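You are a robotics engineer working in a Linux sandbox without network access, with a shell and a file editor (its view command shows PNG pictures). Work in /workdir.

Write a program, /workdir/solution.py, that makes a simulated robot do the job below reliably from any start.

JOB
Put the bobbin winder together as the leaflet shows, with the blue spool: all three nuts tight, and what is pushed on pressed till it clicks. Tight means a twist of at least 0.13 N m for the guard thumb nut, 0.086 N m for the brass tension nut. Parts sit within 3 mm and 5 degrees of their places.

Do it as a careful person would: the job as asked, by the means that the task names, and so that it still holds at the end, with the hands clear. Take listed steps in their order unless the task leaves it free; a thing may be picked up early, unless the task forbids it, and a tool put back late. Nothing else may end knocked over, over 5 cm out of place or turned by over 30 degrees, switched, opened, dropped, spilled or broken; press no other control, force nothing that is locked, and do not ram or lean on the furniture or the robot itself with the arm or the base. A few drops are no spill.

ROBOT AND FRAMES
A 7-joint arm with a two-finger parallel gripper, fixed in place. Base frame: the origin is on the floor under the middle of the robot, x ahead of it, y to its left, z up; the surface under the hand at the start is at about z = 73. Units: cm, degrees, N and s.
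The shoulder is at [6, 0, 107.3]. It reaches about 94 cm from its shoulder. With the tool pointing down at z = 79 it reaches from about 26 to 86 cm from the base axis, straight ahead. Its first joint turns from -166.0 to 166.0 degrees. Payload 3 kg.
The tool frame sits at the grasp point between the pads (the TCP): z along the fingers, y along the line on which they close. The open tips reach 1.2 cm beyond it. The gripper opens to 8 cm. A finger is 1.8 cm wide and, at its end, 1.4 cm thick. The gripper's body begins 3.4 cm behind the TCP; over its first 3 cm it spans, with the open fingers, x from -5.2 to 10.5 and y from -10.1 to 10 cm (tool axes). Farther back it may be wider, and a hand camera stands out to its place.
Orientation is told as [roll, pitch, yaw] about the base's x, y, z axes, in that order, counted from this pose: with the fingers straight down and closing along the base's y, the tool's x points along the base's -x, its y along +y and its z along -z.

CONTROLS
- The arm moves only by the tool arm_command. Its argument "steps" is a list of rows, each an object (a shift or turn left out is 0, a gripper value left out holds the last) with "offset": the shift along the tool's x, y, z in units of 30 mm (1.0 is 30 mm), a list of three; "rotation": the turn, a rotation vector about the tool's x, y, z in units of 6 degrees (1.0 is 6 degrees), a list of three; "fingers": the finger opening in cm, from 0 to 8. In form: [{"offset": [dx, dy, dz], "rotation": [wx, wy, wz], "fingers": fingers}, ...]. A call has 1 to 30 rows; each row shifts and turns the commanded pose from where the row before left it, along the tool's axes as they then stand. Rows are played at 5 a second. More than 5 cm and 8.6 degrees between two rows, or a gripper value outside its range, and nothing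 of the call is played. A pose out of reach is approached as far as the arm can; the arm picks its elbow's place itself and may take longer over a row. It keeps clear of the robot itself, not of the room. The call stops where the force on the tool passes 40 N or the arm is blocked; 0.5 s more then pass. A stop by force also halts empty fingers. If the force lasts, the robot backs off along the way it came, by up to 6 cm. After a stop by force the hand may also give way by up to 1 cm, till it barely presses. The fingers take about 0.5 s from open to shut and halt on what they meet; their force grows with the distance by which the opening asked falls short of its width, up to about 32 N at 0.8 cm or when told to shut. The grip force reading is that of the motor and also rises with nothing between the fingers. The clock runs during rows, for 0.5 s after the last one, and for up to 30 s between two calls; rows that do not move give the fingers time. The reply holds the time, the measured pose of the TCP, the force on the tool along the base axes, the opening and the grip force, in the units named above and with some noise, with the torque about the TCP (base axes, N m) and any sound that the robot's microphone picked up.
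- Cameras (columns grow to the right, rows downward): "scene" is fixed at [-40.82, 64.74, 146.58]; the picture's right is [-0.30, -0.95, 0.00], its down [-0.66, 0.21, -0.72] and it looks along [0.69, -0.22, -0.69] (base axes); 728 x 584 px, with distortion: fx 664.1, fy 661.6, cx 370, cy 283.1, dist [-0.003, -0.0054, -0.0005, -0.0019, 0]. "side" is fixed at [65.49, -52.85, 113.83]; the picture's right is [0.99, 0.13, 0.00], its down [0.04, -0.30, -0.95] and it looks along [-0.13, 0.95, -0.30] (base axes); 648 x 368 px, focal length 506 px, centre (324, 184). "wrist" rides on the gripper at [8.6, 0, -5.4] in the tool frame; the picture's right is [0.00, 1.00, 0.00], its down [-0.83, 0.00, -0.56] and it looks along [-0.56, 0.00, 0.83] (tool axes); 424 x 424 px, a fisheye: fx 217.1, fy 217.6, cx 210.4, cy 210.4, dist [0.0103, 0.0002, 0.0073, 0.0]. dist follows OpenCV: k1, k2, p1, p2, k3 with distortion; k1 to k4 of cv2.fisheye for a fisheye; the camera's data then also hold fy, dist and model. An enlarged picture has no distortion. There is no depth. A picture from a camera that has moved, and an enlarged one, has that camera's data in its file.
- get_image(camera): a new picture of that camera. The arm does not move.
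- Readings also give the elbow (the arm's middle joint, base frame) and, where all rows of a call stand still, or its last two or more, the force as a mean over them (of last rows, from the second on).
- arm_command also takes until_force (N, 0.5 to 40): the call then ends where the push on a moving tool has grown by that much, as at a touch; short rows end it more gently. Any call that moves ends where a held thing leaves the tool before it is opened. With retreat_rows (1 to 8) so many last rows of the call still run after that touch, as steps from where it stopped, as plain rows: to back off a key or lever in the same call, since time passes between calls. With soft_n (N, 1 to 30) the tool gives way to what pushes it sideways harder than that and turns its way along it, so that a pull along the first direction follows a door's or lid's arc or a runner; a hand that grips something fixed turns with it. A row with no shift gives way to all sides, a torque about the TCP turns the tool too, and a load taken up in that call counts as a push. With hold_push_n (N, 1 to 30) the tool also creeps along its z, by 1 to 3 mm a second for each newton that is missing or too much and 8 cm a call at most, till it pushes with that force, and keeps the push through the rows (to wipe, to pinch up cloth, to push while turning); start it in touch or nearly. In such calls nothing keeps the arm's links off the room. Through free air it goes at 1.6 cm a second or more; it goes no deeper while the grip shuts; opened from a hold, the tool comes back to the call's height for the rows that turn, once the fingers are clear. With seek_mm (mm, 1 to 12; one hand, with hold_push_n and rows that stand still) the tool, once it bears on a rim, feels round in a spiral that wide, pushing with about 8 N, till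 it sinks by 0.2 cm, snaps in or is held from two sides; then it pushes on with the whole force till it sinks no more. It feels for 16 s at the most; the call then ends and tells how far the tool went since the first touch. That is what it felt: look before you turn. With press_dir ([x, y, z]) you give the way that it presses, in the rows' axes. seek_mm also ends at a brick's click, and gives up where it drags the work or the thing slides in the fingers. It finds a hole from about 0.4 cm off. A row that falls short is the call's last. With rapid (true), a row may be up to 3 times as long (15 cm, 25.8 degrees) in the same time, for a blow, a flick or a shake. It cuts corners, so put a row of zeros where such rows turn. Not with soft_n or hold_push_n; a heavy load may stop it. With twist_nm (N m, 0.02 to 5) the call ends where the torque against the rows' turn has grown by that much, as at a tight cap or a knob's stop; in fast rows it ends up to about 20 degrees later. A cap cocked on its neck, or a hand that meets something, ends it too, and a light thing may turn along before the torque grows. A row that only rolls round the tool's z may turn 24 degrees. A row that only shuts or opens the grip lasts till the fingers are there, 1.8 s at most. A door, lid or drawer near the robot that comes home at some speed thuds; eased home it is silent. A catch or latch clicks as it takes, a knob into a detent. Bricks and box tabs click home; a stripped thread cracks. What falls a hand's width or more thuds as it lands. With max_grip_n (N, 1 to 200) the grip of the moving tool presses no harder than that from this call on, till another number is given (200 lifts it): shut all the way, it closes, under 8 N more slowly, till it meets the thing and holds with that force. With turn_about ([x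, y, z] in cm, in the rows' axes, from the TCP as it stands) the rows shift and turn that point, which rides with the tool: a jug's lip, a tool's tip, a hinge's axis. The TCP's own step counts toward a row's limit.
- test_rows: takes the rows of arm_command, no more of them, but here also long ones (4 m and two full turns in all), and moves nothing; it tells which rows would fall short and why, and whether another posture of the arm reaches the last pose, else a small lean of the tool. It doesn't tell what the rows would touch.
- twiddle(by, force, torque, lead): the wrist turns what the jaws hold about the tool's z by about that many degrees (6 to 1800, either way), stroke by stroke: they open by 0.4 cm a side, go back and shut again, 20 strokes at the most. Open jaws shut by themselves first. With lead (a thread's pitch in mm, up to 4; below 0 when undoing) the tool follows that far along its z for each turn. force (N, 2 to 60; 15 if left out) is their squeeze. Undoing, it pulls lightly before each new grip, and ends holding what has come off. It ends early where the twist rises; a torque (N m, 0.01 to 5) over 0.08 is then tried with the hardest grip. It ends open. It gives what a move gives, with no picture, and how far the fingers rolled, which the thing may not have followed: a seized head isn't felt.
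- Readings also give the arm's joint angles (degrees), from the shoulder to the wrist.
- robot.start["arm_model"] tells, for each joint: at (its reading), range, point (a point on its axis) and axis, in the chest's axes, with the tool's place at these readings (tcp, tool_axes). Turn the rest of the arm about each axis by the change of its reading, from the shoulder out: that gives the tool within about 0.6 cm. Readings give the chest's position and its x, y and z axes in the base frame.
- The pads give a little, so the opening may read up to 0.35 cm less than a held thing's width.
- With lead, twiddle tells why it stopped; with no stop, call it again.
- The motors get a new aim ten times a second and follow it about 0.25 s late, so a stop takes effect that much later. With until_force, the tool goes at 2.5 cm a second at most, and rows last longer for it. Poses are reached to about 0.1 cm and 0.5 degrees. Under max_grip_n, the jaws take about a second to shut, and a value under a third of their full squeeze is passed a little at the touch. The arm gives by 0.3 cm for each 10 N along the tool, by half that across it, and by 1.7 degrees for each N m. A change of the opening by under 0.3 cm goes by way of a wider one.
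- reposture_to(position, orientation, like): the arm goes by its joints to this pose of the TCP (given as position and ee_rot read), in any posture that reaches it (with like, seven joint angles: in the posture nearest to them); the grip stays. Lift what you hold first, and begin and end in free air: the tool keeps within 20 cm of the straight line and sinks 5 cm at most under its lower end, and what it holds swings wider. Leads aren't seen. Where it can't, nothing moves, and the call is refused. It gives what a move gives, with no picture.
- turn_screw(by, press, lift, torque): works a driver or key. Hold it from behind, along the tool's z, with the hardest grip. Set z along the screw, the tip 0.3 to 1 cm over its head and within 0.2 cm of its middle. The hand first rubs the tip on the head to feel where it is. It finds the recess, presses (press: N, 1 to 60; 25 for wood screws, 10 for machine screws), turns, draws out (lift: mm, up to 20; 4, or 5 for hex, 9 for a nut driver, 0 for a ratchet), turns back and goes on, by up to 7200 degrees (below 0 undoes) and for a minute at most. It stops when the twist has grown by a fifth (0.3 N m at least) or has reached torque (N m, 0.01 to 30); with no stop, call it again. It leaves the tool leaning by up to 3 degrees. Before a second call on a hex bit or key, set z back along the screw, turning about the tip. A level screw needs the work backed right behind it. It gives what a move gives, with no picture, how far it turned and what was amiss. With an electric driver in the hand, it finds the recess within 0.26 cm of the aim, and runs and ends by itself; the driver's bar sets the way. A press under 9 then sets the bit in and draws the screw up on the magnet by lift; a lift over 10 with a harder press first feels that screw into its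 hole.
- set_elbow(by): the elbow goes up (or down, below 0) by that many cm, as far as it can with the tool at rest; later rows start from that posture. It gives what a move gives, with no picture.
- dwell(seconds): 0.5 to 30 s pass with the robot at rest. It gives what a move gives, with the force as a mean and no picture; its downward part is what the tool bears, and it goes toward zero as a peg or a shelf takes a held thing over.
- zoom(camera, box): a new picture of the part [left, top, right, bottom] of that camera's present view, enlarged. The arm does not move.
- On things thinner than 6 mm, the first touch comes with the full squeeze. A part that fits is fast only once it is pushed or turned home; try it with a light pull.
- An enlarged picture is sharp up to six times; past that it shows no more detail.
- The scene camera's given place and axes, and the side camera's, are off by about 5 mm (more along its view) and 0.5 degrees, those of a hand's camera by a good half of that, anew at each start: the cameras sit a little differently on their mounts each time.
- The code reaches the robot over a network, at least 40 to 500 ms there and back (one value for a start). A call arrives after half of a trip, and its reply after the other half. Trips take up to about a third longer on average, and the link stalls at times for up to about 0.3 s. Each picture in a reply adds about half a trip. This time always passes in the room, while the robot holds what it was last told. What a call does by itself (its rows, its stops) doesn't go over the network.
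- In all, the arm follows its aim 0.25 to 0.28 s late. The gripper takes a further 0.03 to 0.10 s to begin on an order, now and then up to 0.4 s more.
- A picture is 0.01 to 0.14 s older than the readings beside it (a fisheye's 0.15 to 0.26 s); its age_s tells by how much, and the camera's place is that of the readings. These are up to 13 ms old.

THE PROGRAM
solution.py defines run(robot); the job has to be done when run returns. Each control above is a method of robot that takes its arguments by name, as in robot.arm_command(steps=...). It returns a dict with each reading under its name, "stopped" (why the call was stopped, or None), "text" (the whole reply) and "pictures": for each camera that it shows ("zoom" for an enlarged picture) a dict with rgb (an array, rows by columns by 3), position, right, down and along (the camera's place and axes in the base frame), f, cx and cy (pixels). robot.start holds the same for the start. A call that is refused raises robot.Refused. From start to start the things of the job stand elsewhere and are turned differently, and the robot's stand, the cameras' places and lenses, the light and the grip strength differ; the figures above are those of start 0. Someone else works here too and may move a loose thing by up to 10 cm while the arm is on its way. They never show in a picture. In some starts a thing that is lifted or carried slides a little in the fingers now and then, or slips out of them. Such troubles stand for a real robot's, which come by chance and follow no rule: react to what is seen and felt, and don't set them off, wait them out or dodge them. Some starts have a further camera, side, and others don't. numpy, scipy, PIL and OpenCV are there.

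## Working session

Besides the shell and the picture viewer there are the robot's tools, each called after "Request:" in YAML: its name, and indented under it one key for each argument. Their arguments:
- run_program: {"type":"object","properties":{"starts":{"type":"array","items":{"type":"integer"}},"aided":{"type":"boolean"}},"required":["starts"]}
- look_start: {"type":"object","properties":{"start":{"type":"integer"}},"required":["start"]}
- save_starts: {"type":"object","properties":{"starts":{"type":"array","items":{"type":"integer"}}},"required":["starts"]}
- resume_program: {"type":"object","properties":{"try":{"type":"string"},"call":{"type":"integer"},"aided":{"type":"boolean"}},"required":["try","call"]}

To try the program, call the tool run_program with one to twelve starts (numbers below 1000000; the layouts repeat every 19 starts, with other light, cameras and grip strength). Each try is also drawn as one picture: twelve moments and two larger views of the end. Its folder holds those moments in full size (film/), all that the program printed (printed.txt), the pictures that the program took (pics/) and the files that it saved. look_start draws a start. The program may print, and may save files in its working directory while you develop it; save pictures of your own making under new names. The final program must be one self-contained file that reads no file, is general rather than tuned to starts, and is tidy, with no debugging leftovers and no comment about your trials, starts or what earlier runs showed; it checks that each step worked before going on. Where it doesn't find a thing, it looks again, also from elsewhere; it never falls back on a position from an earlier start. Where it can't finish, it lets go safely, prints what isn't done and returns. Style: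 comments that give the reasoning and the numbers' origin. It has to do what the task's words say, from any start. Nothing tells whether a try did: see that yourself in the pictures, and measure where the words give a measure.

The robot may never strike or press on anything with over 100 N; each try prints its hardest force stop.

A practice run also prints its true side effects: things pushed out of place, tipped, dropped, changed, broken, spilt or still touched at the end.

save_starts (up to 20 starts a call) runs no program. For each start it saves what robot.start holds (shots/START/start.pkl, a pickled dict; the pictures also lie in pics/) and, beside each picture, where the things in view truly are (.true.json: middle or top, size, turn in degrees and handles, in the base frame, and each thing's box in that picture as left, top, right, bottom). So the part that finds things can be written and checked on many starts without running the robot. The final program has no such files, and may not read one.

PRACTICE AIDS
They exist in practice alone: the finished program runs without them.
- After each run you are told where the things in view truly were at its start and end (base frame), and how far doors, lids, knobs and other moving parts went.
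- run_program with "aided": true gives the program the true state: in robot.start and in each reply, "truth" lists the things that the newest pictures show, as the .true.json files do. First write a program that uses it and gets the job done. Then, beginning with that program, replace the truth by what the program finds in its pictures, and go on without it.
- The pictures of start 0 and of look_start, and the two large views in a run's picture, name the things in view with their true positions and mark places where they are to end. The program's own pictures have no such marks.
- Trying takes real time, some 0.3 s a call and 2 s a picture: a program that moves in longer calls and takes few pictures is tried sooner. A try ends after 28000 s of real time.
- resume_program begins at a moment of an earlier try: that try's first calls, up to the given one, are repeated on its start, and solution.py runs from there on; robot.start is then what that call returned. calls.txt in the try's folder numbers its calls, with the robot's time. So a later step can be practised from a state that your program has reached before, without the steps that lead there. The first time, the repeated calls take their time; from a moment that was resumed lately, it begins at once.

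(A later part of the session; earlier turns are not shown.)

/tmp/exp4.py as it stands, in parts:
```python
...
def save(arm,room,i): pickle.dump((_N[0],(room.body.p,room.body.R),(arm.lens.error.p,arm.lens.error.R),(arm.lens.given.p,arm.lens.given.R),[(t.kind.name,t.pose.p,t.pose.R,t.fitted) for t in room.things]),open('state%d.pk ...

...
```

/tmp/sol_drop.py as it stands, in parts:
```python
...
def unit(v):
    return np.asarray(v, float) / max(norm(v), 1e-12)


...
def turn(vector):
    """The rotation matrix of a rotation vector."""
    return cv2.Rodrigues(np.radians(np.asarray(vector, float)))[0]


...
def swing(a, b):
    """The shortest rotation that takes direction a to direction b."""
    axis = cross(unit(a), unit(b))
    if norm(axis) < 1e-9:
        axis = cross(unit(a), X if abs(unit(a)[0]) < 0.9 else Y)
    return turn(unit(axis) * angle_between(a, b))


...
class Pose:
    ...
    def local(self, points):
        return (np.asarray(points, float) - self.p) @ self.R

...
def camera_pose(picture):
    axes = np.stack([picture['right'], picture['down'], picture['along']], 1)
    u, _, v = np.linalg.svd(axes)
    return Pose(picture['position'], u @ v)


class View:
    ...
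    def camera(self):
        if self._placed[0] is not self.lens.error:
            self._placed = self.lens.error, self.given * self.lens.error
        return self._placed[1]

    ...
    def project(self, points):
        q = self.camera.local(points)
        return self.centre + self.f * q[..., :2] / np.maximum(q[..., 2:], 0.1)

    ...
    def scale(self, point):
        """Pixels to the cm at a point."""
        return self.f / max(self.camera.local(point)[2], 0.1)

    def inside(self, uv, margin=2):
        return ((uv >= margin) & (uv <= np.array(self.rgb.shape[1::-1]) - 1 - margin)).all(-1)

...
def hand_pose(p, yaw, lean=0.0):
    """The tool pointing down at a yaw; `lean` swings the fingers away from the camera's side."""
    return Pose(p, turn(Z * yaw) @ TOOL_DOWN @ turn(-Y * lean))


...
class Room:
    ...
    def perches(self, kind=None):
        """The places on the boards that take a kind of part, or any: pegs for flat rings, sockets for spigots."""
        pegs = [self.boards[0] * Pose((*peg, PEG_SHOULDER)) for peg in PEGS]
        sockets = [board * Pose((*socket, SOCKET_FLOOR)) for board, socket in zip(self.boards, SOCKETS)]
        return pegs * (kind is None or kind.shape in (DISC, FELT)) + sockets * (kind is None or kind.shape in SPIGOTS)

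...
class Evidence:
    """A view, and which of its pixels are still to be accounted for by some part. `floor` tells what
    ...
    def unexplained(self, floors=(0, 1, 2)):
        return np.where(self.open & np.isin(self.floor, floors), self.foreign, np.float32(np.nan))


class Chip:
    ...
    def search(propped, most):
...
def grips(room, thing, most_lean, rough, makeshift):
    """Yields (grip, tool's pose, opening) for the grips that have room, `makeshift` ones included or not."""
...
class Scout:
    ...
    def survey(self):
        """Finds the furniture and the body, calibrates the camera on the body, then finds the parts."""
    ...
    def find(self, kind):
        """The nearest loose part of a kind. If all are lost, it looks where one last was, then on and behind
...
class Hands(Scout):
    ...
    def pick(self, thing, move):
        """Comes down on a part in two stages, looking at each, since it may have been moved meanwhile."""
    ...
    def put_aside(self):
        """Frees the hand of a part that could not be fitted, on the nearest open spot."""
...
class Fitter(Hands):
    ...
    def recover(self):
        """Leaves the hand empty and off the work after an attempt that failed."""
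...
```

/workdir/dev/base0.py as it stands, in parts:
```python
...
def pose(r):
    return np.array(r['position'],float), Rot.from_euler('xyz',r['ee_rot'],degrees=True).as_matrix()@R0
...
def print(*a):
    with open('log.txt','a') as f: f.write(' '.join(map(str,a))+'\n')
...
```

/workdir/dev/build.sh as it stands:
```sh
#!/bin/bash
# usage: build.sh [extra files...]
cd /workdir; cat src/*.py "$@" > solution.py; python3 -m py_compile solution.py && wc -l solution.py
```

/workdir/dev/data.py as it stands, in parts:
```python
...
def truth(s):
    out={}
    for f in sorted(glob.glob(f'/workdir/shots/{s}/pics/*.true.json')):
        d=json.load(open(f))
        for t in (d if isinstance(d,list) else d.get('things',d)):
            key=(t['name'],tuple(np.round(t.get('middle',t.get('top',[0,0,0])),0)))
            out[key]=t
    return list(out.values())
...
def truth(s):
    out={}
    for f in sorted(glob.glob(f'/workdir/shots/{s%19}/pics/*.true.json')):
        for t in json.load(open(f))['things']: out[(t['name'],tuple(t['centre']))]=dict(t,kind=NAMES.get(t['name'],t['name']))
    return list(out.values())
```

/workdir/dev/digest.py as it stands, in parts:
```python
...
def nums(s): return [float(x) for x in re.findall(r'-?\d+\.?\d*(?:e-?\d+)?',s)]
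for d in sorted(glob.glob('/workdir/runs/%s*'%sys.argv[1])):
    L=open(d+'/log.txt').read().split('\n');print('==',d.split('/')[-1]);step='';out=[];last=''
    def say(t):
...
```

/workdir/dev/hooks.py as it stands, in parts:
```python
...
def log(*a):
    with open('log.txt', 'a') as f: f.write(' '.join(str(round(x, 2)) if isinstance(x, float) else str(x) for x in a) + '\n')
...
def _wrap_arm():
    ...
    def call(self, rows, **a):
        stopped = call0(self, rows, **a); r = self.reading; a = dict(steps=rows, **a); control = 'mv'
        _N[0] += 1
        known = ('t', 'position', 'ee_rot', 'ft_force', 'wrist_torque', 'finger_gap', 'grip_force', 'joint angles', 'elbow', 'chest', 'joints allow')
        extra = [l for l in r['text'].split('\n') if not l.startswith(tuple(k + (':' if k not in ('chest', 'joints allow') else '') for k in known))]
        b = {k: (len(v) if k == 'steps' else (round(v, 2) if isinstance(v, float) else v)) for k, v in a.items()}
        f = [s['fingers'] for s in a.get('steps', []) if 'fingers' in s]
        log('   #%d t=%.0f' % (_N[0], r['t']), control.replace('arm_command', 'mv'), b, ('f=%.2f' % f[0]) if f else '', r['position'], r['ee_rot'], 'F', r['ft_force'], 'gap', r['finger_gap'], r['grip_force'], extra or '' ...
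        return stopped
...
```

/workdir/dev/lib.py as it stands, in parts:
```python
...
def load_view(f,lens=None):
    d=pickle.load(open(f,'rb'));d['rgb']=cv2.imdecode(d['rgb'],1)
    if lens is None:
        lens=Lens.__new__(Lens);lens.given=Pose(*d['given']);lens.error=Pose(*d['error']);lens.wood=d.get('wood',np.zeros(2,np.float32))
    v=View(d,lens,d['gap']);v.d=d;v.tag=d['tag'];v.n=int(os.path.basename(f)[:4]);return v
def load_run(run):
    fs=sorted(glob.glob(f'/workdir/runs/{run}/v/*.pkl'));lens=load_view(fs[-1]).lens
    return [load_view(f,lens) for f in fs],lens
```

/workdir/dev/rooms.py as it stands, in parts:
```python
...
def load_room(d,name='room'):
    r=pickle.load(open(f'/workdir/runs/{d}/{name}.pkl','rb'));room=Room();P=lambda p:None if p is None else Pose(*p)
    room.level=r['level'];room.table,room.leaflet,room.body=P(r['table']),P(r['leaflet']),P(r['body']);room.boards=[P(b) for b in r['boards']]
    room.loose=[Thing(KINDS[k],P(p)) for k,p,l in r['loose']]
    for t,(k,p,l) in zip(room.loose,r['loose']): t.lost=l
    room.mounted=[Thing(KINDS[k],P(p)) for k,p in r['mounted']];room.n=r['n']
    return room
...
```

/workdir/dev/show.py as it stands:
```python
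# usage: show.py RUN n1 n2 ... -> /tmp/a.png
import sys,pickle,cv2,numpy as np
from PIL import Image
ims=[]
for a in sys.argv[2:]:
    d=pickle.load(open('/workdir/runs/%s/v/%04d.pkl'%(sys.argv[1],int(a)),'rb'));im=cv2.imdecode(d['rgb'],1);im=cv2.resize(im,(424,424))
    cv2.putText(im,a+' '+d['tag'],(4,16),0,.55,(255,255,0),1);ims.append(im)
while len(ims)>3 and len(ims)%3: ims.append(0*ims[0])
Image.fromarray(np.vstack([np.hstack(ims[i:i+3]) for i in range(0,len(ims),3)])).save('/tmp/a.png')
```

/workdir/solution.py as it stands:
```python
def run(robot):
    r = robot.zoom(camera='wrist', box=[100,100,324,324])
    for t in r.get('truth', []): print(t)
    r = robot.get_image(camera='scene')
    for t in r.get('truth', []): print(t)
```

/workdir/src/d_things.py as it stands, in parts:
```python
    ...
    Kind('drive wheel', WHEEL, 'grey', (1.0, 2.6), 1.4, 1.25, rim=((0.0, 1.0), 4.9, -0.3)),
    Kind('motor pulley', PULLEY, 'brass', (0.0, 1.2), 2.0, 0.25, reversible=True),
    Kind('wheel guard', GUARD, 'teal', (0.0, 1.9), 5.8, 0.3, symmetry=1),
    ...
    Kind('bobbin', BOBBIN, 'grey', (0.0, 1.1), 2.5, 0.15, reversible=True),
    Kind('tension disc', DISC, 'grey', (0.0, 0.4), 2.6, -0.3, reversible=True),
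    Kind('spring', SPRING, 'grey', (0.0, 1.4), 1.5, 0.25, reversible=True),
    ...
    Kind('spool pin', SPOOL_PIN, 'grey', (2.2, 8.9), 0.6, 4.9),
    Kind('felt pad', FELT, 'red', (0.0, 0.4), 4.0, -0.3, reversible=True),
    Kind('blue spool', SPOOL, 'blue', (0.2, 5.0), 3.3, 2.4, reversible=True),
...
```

```bash
cd /workdir; cp /tmp/sol_drop.py solution.py; ls runs/020_start1 runs/020_start1/film | head -60; ls runs/020_start1/pics | head -5; python3 - <<'E'
exec(open('dev/data.py').read())
for s in range(19):
    print(s,[(t['kind'],t['tilt'],t['yaw']) for t in truth(s) if t['tilt']>8])
E
```

```text
runs/020_start1:
calls.txt
film
film.png
lens.pkl
log.txt
pics
printed.txt
room0.pkl
room1.pkl
room10.pkl
room11.pkl
room12.pkl
room13.pkl
room14.pkl
room15.pkl
room2.pkl
room3.pkl
room4.pkl
room5.pkl
room6.pkl
room7.pkl
room8.pkl
room9.pkl
solution.py
start.pkl
v

runs/020_start1/film:
00_0s.png
01_62s.png
02_151s.png
03_270s.png
04_436s.png
05_670s.png
06_1029s.png
07_1266s.png
08_1560s.png
09_1920s.png
10_2492s.png
11_2961s.png
000_scene.json
000_scene.png
000_side.json
000_side.png
000_wrist.json
0 [('blue spool', 90, -138.0), ('brass nut', 33, -176.0)]
1 [('blue spool', 90, 47.0), ('bobbin', 27, 95.0)]
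2 [('drive wheel', 11, -53.0), ('guide post', 90, -30.0)]
3 []
4 [('bobbin', 25, 131.0), ('guide post', 90, -87.0)]
5 [('guide post', 90, -117.0)]
6 [('guide post', 90, -176.0)]
7 [('blue spool', 90, 138.0), ('guide post', 90, -89.0)]
8 [('guide post', 90, -174.0)]
9 [('guide post', 90, -44.0)]
10 [('guide post', 90, -11.0)]
11 [('guide post', 90, 30.0)]
12 [('guide post', 90, -179.0)]
13 [('guide post', 90, -109.0)]
14 [('thumb nut', 41, -70.0)]
15 [('bobbin', 27, -86.0), ('speed knob', 25, -78.0)]
16 [('guide post', 90, 111.0)]
17 [('wheel guard', 10, -148.0), ('guide post', 90, 110.0)]
18 [('thumb nut', 21, -101.0), ('guide post', 90, 169.0)]
```

```bash
cd /workdir; cat > /tmp/parts.py <<'E'
import sys,re,glob,pickle,cv2,numpy as np
from PIL import Image
# usage: parts.py NAME tag runs...  -> montage of the looks followed by MEASURE/HOLD/SEAT of that part
name,word=sys.argv[1:3];ims=[]
for d in sum([sorted(glob.glob('/workdir/runs/'+r)) for r in sys.argv[3:]],[]):
    L=open(d+'/log.txt').read().split('\n')
    for a,b in zip(L,L[1:]):
        if ' look ' in a and any(b.startswith(w+' '+name) for w in word.split(',')):
            n=int(re.search(r'#(\d+)',a).group(1));v=pickle.load(open(d+'/v/%04d.pkl'%n,'rb'));im=cv2.resize(cv2.imdecode(v['rgb'],1),(256,256),interpolation=cv2.INTER_AREA)
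            cv2.putText(im,d.split('/')[-1].replace('_start','/')+' %d %s'%(n,v['tag']),(4,14),0,.45,(255,255,0),1);ims.append(im)
print(len(ims));ims=ims[:25]
while len(ims)%5: ims.append(0*ims[0])
Image.fromarray(np.vstack([np.hstack(ims[i:i+5]) for i in range(0,len(ims),5)])).save('/tmp/a.png')
E
python3 /tmp/parts.py 'blue spool' MEASURE,HOLD '020_start1' '019_start7' 017_start0
```

```text
18
```

View /tmp/a.png

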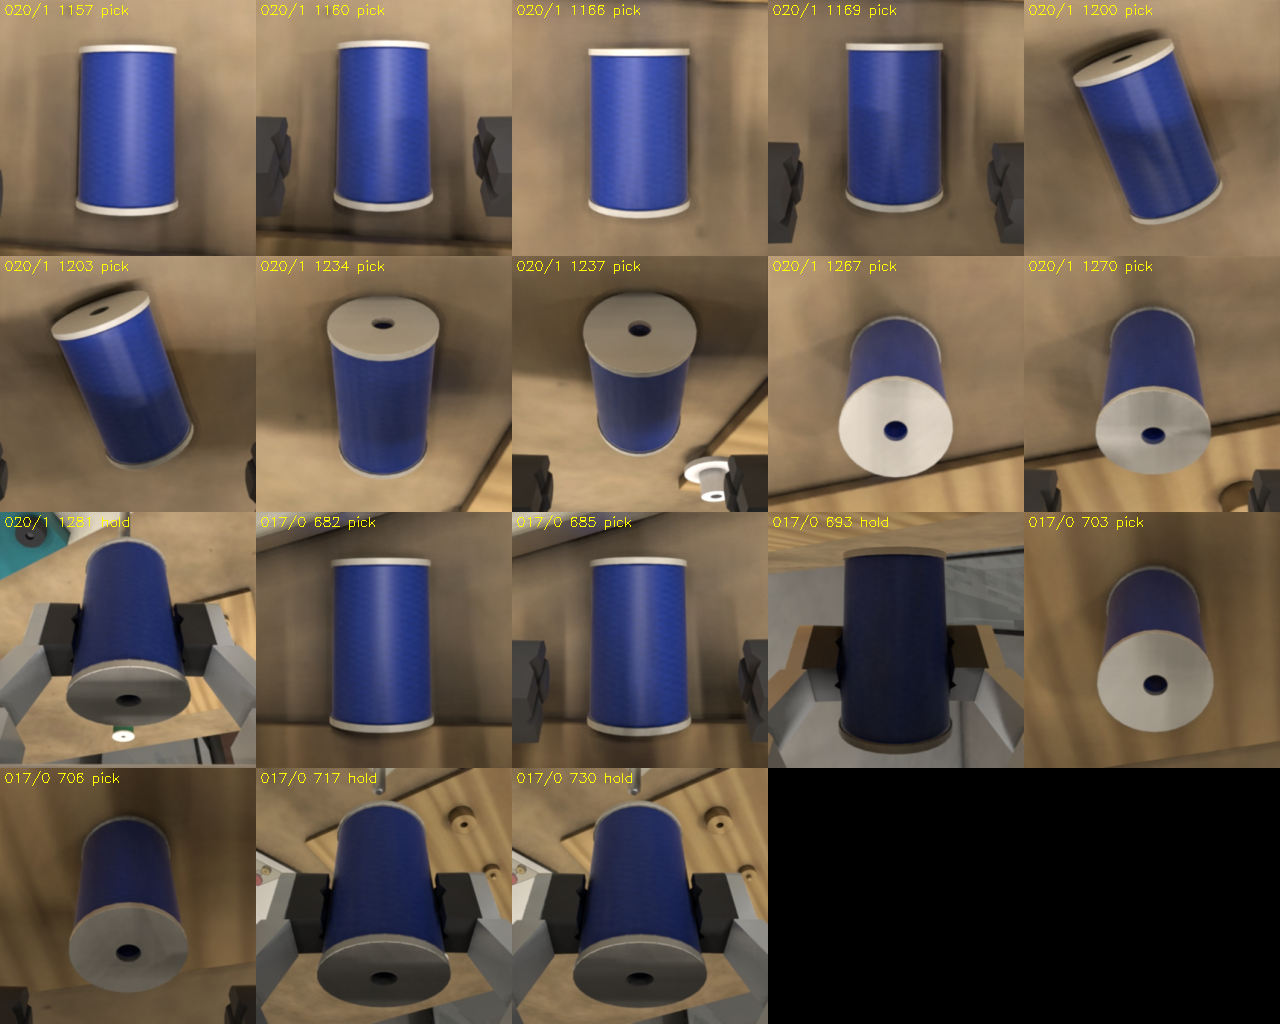

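```bash
cd /workdir; cat > /tmp/exp.py <<'E'

def run(robot):
    f = Fitter(robot); f.survey(); room, arm = f.room, f.arm
    side = robot.start['pictures']['side']; cam = camera_pose(side)
    for name in ('blue spool', 'bobbin', 'spring', 'tension disc', 'felt pad', 'motor pulley'):
        try:
            step = next(s for s in STEPS if s.kind.name == name)
            thing = f.find(step.kind)
            grip, tool, _ = next(grips(room, thing, 45 if thing.pose.tilt > 45 else 0, thing.pose.tilt > 45, False))
            f.pick(thing, Move(thing.pose, grip, tool, None, None))
            f.go(hand_pose((52, 10, 104), 10))
            back = dict(position=arm.reading['position'], orientation=arm.reading['ee_rot'], like=arm.reading['joint angles'])
            p = np.array([52., 0, 104])
            for end in ((-1, 1) if name == 'blue spool' else (-1,)):
                for spin in range(0, 360, 45):
                    R = turn(unit(cam.p - p) * spin) @ swing(end * thing.pose.axis, turn(Z * 15) @ unit(cam.p - p))
                    if R[2, 2] > 0.5: continue
                    try:
                        arm.reading = robot.reposture_to(position=p.tolist(), orientation=Rotation.from_matrix(R @ TOOL_DOWN.T).as_euler('xyz', degrees=True).tolist()); break
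                    except robot.Refused as e: log('refused', spin, str(e)[:80])
                robot.dwell(seconds=1)
                q = cam.local((arm.tool * thing.pose)(thing.shape.middle)); u, v = side['cx'] + side['f'] * q[0] / q[2], side['cy'] + side['f'] * q[1] / q[2]
                Image.fromarray(robot.zoom(camera='side', box=[int(u - 40), int(v - 30), int(u + 40), int(v + 30)])['pictures']['zoom']['rgb']).save('under_%s_%d.png' % (name.replace(' ', '_'), end))
                arm.reading = robot.reposture_to(**back); arm.aim = arm.tool
            f.put_aside()
        except (Stuck, robot.Refused) as why:
            print(name, why); f.recover()
E
dev/build.sh dev/hooks.py /tmp/exp.py
```

```text
2431 solution.py
```

Request:
run_program:
  starts: [0]
  aided: true

```text
start 0: the program ran to its end; ended at 605 s after 213 calls; force stops 0; side effects: winder disc0 on the floor; picture: runs/022_start0/film.png
truly, at the start (base frame, cm): bobbin winder body middle [46.3, 46.0, 77.1], turned -31.0 degrees; drive wheel middle [83.7, 14.5, 74.9], turned -79.0 degrees; wheel guard middle [76.4, 40.1, 74.7], turned -144.0 degrees; tension disc middle [24.0, 56.0, 74.8], turned -49.0 degrees; tension disc middle [20.1, 60.5, 74.8], turned -49.0 degrees; tension spring middle [3.2, 78.7, 73.7], turned -179.0 degrees; felt pad middle [24.6, 69.8, 74.8], turned -49.0 degrees; tall blue spool middle [32.1, 54.5, 74.7], turned -138.0 degrees; motor pulley middle [50.7, 21.1, 73.6], turned 162.0 degrees; guard thumb nut middle [62.2, 37.4, 74.4], turned -87.0 degrees; guard thumb nut middle [62.8, 18.8, 74.4], turned -62.0 degrees; empty bobbin middle [76.0, 20.4, 74.3], turned 70.0 degrees; speed knob middle [48.4, 25.3, 73.9], turned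 -116.0 degrees; thread guide post middle [58.0, 13.6, 75.4], turned 7.0 degrees; brass tension nut middle [11.3, 63.1, 74.0], turned -176.0 degrees; spool pin middle [30.5, 63.0, 78.6], turned -49.0 degrees
truly, at the end (base frame, cm): bobbin winder body middle [46.3, 46.0, 77.1], turned -31.0 degrees; drive wheel middle [83.7, 14.5, 74.9], turned -79.0 degrees; wheel guard middle [76.4, 40.1, 74.7], turned -144.0 degrees; tension disc middle [60.4, 11.4, 1.2], turned -171.0 degrees; tension disc middle [20.1, 60.5, 74.8], turned -49.0 degrees; tension spring middle [58.5, 22.6, 75.6], turned 119.0 degrees; felt pad middle [60.2, 24.5, 74.7], turned -82.0 degrees; tall blue spool middle [56.7, 28.1, 75.4], turned 119.0 degrees; motor pulley middle [58.6, 22.8, 76.9], turned 127.0 degrees; guard thumb nut middle [62.2, 37.4, 74.4], turned -87.0 degrees; guard thumb nut middle [62.8, 18.8, 74.4], turned -62.0 degrees; empty bobbin middle [58.6, 22.9, 74.3], turned 81.0 degrees; speed knob middle [48.4, 25.3, 73.9], turned -116.0 degrees; thread guide post middle [58.0, 13.6, 75.4], turned 7.0 degrees; brass tension nut middle [11.3, 63.1, 74.0], turned -176.0 degrees; spool pin middle [30.5, 63.0, 78.6], turned -49.0 degrees
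```

```bash
cd /workdir/runs/022_start0; ls under*; cat printed.txt; python3 - <<'E'
import glob,cv2,numpy as np
ims=[]
for f in sorted(glob.glob('under*')):
    im=cv2.imread(f);h,w=im.shape[:2];im=cv2.resize(im[:,(w-h)//2:(w+h)//2],(320,320),interpolation=cv2.INTER_CUBIC);cv2.putText(im,f[6:-4],(4,16),0,.55,(0,255,255),1);ims.append(im)
while len(ims)%4: ims.append(0*ims[0])
cv2.imwrite('/tmp/a.png',np.vstack([np.hstack(ims[i:i+4]) for i in range(0,len(ims),4)]))
E
```

```text
under_blue_spool_-1.png
under_blue_spool_1.png
under_bobbin_-1.png
under_felt_pad_-1.png
under_motor_pulley_-1.png
under_spring_-1.png
under_tension_disc_-1.png
```

View /tmp/a.png

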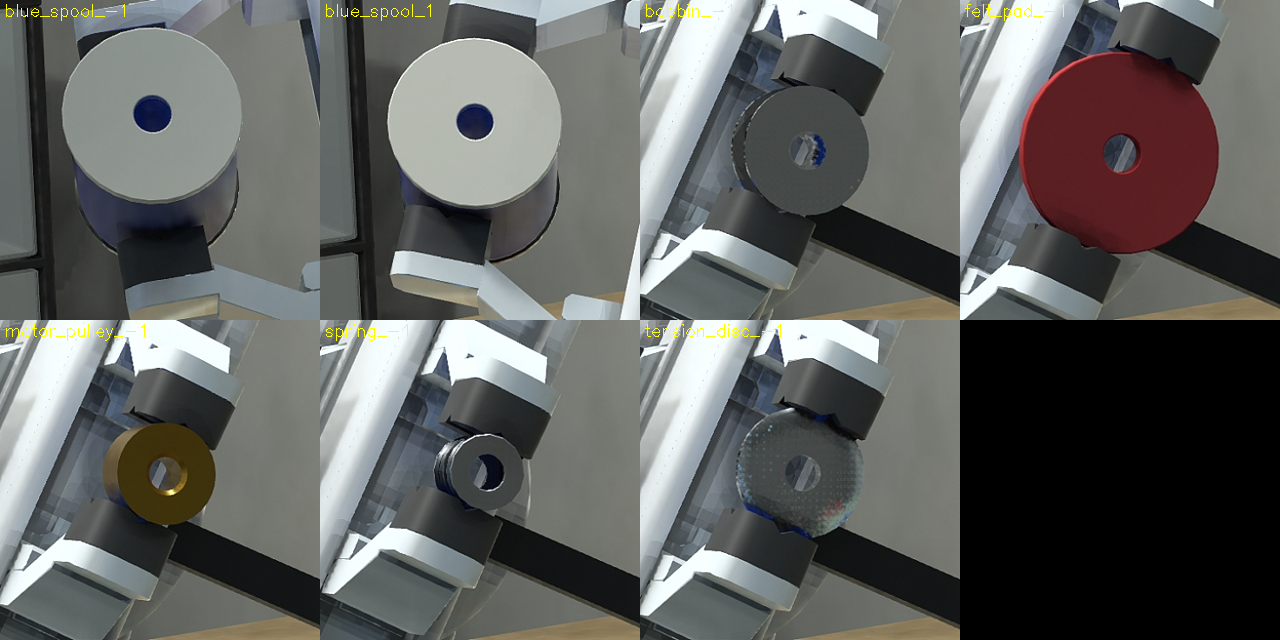

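```bash
cd /workdir; awk '/injected drop felt/{f=1} f' runs/020_start14/log.txt | grep -v " mv \| test " | cut -c1-120 | head -24; python3 dev/show.py 020_start14 $(awk '/injected drop felt/{f=1} f' runs/020_start14/log.txt | grep " look " | head -3 | sed 's/ *#\([0-9]*\).*/\1/'); cat dev/replay.py
```

```text
NOTE injected drop felt pad [38.1  48.76 88.41] body frame [-23.77  -3.45  11.13] gap 0.0
THREAD injected drop
STUCK injected drop
   #844 look find [45.89 46.65 73.08] 15.0
   #846 look find [45.89 46.65 73.08] 15.0
   #848 look seed [37.49 43.35 74.08] 3.5
SEED [37.49 43.35 74.08] 1.2 []
   #850 look seed [31.19 35.85 74.08] 3.5
SEED [31.19 35.85 74.08] 0.7 []
   #852 look seed [30.89 49.65 74.08] 5.35
SEED [30.89 49.65 74.08] 3.4 [('felt pad', 0.26, 36)]
   #854 look find [58.37 35.88 77.28] 22.0
   #856 look find [58.37 35.88 77.28] 22.0
   #858 look find [58.37 35.88 77.28] 22.0
   #860 look seed [67.09 34.13 79.68] 4.68
SEED [67.09 34.13 79.68] 2.7 []
   #862 look seed [31.97 49.68 74.08] 4.12
SEED [31.97 49.68 74.08] 2.1 [('felt pad', 0.22, 17)]
   #864 look find [ 2.26 51.87 73.08] 16
   #865 look find [ 0.39 77.8  73.08] 18
   #867 look find [16.7  50.89 73.08] 16
   #868 look find [22.06 76.33 73.08] 18
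   #870 look find [30.32 45.96 73.08] 16
   #871 look find [42.47 68.95 73.08] 18
exec(open('/workdir/dev/rooms.py').read())
import time
TAG=[''];VERB=[0]
def log(*a):
    if VERB[0]: print(*a)
def replay(d):
    vs,lens=load_run(d);room=load_room(d,'room0')
    room.loose=Room().loose;room.mounted=[]
    sweep=[v for v in vs if v.tag in ('','survey')];sweep=sweep[:18];close=[v for v in vs if v.tag=='seed']
    sc=Scout.__new__(Scout);sc.room=room;sc.held=None
    class A: tool=Pose((40,40,100))
    sc.arm=A();sc.face=lambda *a,**k:None
    def look(p,half,skip=()):
        v=min(close,key=lambda v:norm(flat(v.d['point']-p)));A.tool=v.tool;return v
    sc.look=look
    t=time.time();sc.identify(sweep,room.table.p,66)
    print(d,'%.0fs'%(time.time()-t),check_room(room,int(d.split('start')[1])),flush=True)
    return sc
if sys.argv[0].endswith('replay.py'):
    VERB[0]=len(sys.argv)>2
    for d in sorted(glob.glob(f'/workdir/runs/{sys.argv[1]}*/room0.pkl')): replay(d.split('/')[-2])
```

View /tmp/a.png

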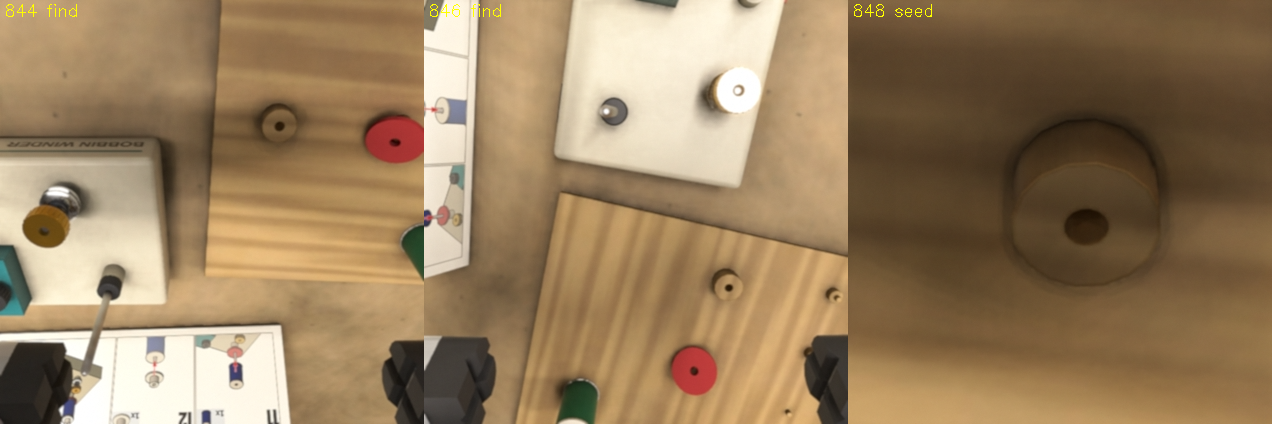

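```bash
cd /workdir; python3 - <<'E'
exec(open('dev/rooms.py').read())
room=load_room('020_start14','room13')
vs=[load_view('runs/020_start14/v/%04d.pkl'%n) for n in (852,862,844,846)]
th=next(t for t in room.loose if t.kind.name=='felt pad');th.lost=True
ev=[Evidence(v,room) for v in vs]
ims=[]
for e in ev[:2]:
    ims.append(cv2.resize(e.view.rgb,(424,424)));u=np.nan_to_num(e.unexplained(),nan=.3);ims.append(cv2.resize(np.dstack([np.uint8(u*255)]*3),(424,424)))
from PIL import Image
Image.fromarray(np.vstack([np.hstack(ims[:2]),np.hstack(ims[2:])])).save('/tmp/b.png')
print([p.p for p in room.perches(th.kind)])
E
```

```text
[array([31.111, 35.659, 74.679]), array([26.779, 39.811, 74.679]), array([30.466, 49.437, 74.679])]
```

View /tmp/b.png

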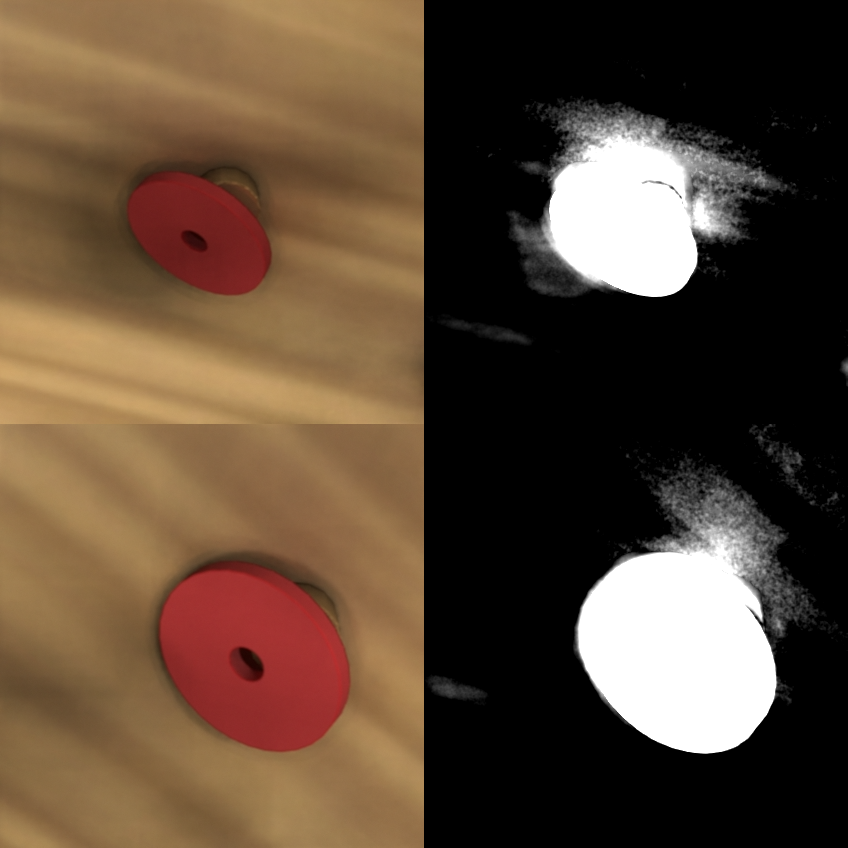

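```bash
cd /workdir; python3 - <<'E'
exec(open('dev/rooms.py').read())
ims=[]
for d in ('020_start10','020_start11','020_start9','020_start1'):
    vs,lens=load_run(d) if 0 else ([load_view(f) for f in sorted(glob.glob(f'runs/{d}/v/*.pkl'))[:32]],None)
    room=load_room(d,'room0');lens=vs[-1].lens
    best=[]
    for v in vs:
        v.lens=lens
        for x in (-8,0,8):
            p=room.body((x,-7,-2));e=room.body.local(v.camera.p)
            if v.inside(v.project(p),40) and e[1]<-10: best.append((v.scale(p)*unit(e-room.body.local(p))[1]*-1,v.n,v))
    best.sort(key=lambda b:-b[0]);seen=[]
    for b in best:
        if b[1] in seen: continue
        seen.append(b[1]);v=b[2]
        xs,zs=np.meshgrid(np.arange(-13,13,.04),np.arange(.5,-4.7,-.04));P=room.body(np.stack([xs,xs*0-7,zs],-1))
        ims.append(cv2.remap(v.rgb,v.project(P).astype(np.float32),None,cv2.INTER_LINEAR));print(d,v.n,room.body.local(v.camera.p))
        if len(seen)==2: break
from PIL import Image
Image.fromarray(np.vstack(ims)).save('/tmp/a.png')
E
```

```text
020_start10 12 [  4.664 -17.79   36.833]
020_start10 11 [  4.664 -17.79   36.833]
020_start9 12 [-13.42  -11.439  36.219]
020_start9 11 [-13.42  -11.439  36.219]
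020_start1 18 [ -1.273 -14.763  36.021]
020_start1 17 [ -1.273 -14.763  36.02 ]
```

```bash
cd /workdir; python3 - <<'E'
exec(open('dev/rooms.py').read())
ims=[]
for d in sorted(glob.glob('runs/020_start*'))+sorted(glob.glob('runs/019_start*')):
    d=d[5:];room=load_room(d,'room0');best=[]
    for f in sorted(glob.glob(f'runs/{d}/v/*.pkl'))[30:]:
        v=load_view(f)
        for x in (-8,0,8):
            p=room.body((x,-7,-2));e=room.body.local(v.camera.p)
            if v.inside(v.project(p),60) and e[1]<-10 and v.d['half']>8: best.append((v.scale(p)*unit(e-room.body.local(p))[1]*-1,v.n,v))
    best.sort(key=lambda b:-b[0])
    if best:
        v=best[0][2];xs,zs=np.meshgrid(np.arange(-13,13,.04),np.arange(.5,-4.7,-.04));P=room.body(np.stack([xs,xs*0-7,zs],-1))
        ims.append(cv2.remap(v.rgb,v.project(P).astype(np.float32),None,cv2.INTER_LINEAR));print(d,v.n,room.body.local(v.camera.p))
from PIL import Image
while len(ims)%2: ims.append(0*ims[0])
Image.fromarray(np.vstack([np.hstack(ims[i:i+2]) for i in range(0,len(ims),2)])).save('/tmp/a.png')
E
```

```text
020_start1 551 [ -2.033 -13.859   3.348]
020_start10 914 [ -2.056 -27.265  38.317]
020_start11 250 [ -8.665 -13.866  29.774]
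020_start13 258 [  4.265 -16.498  23.883]
020_start14 187 [ 14.74  -28.161   7.589]
020_start6 101 [  6.096 -29.141  23.872]
020_start9 647 [  0.01  -14.387   3.069]
019_start12 374 [  5.319 -12.555   3.112]
019_start5 576 [  9.331 -27.813  23.771]
019_start7 409 [ 12.917 -34.43   23.921]
019_start8 340 [ -4.687 -13.065   3.195]
```

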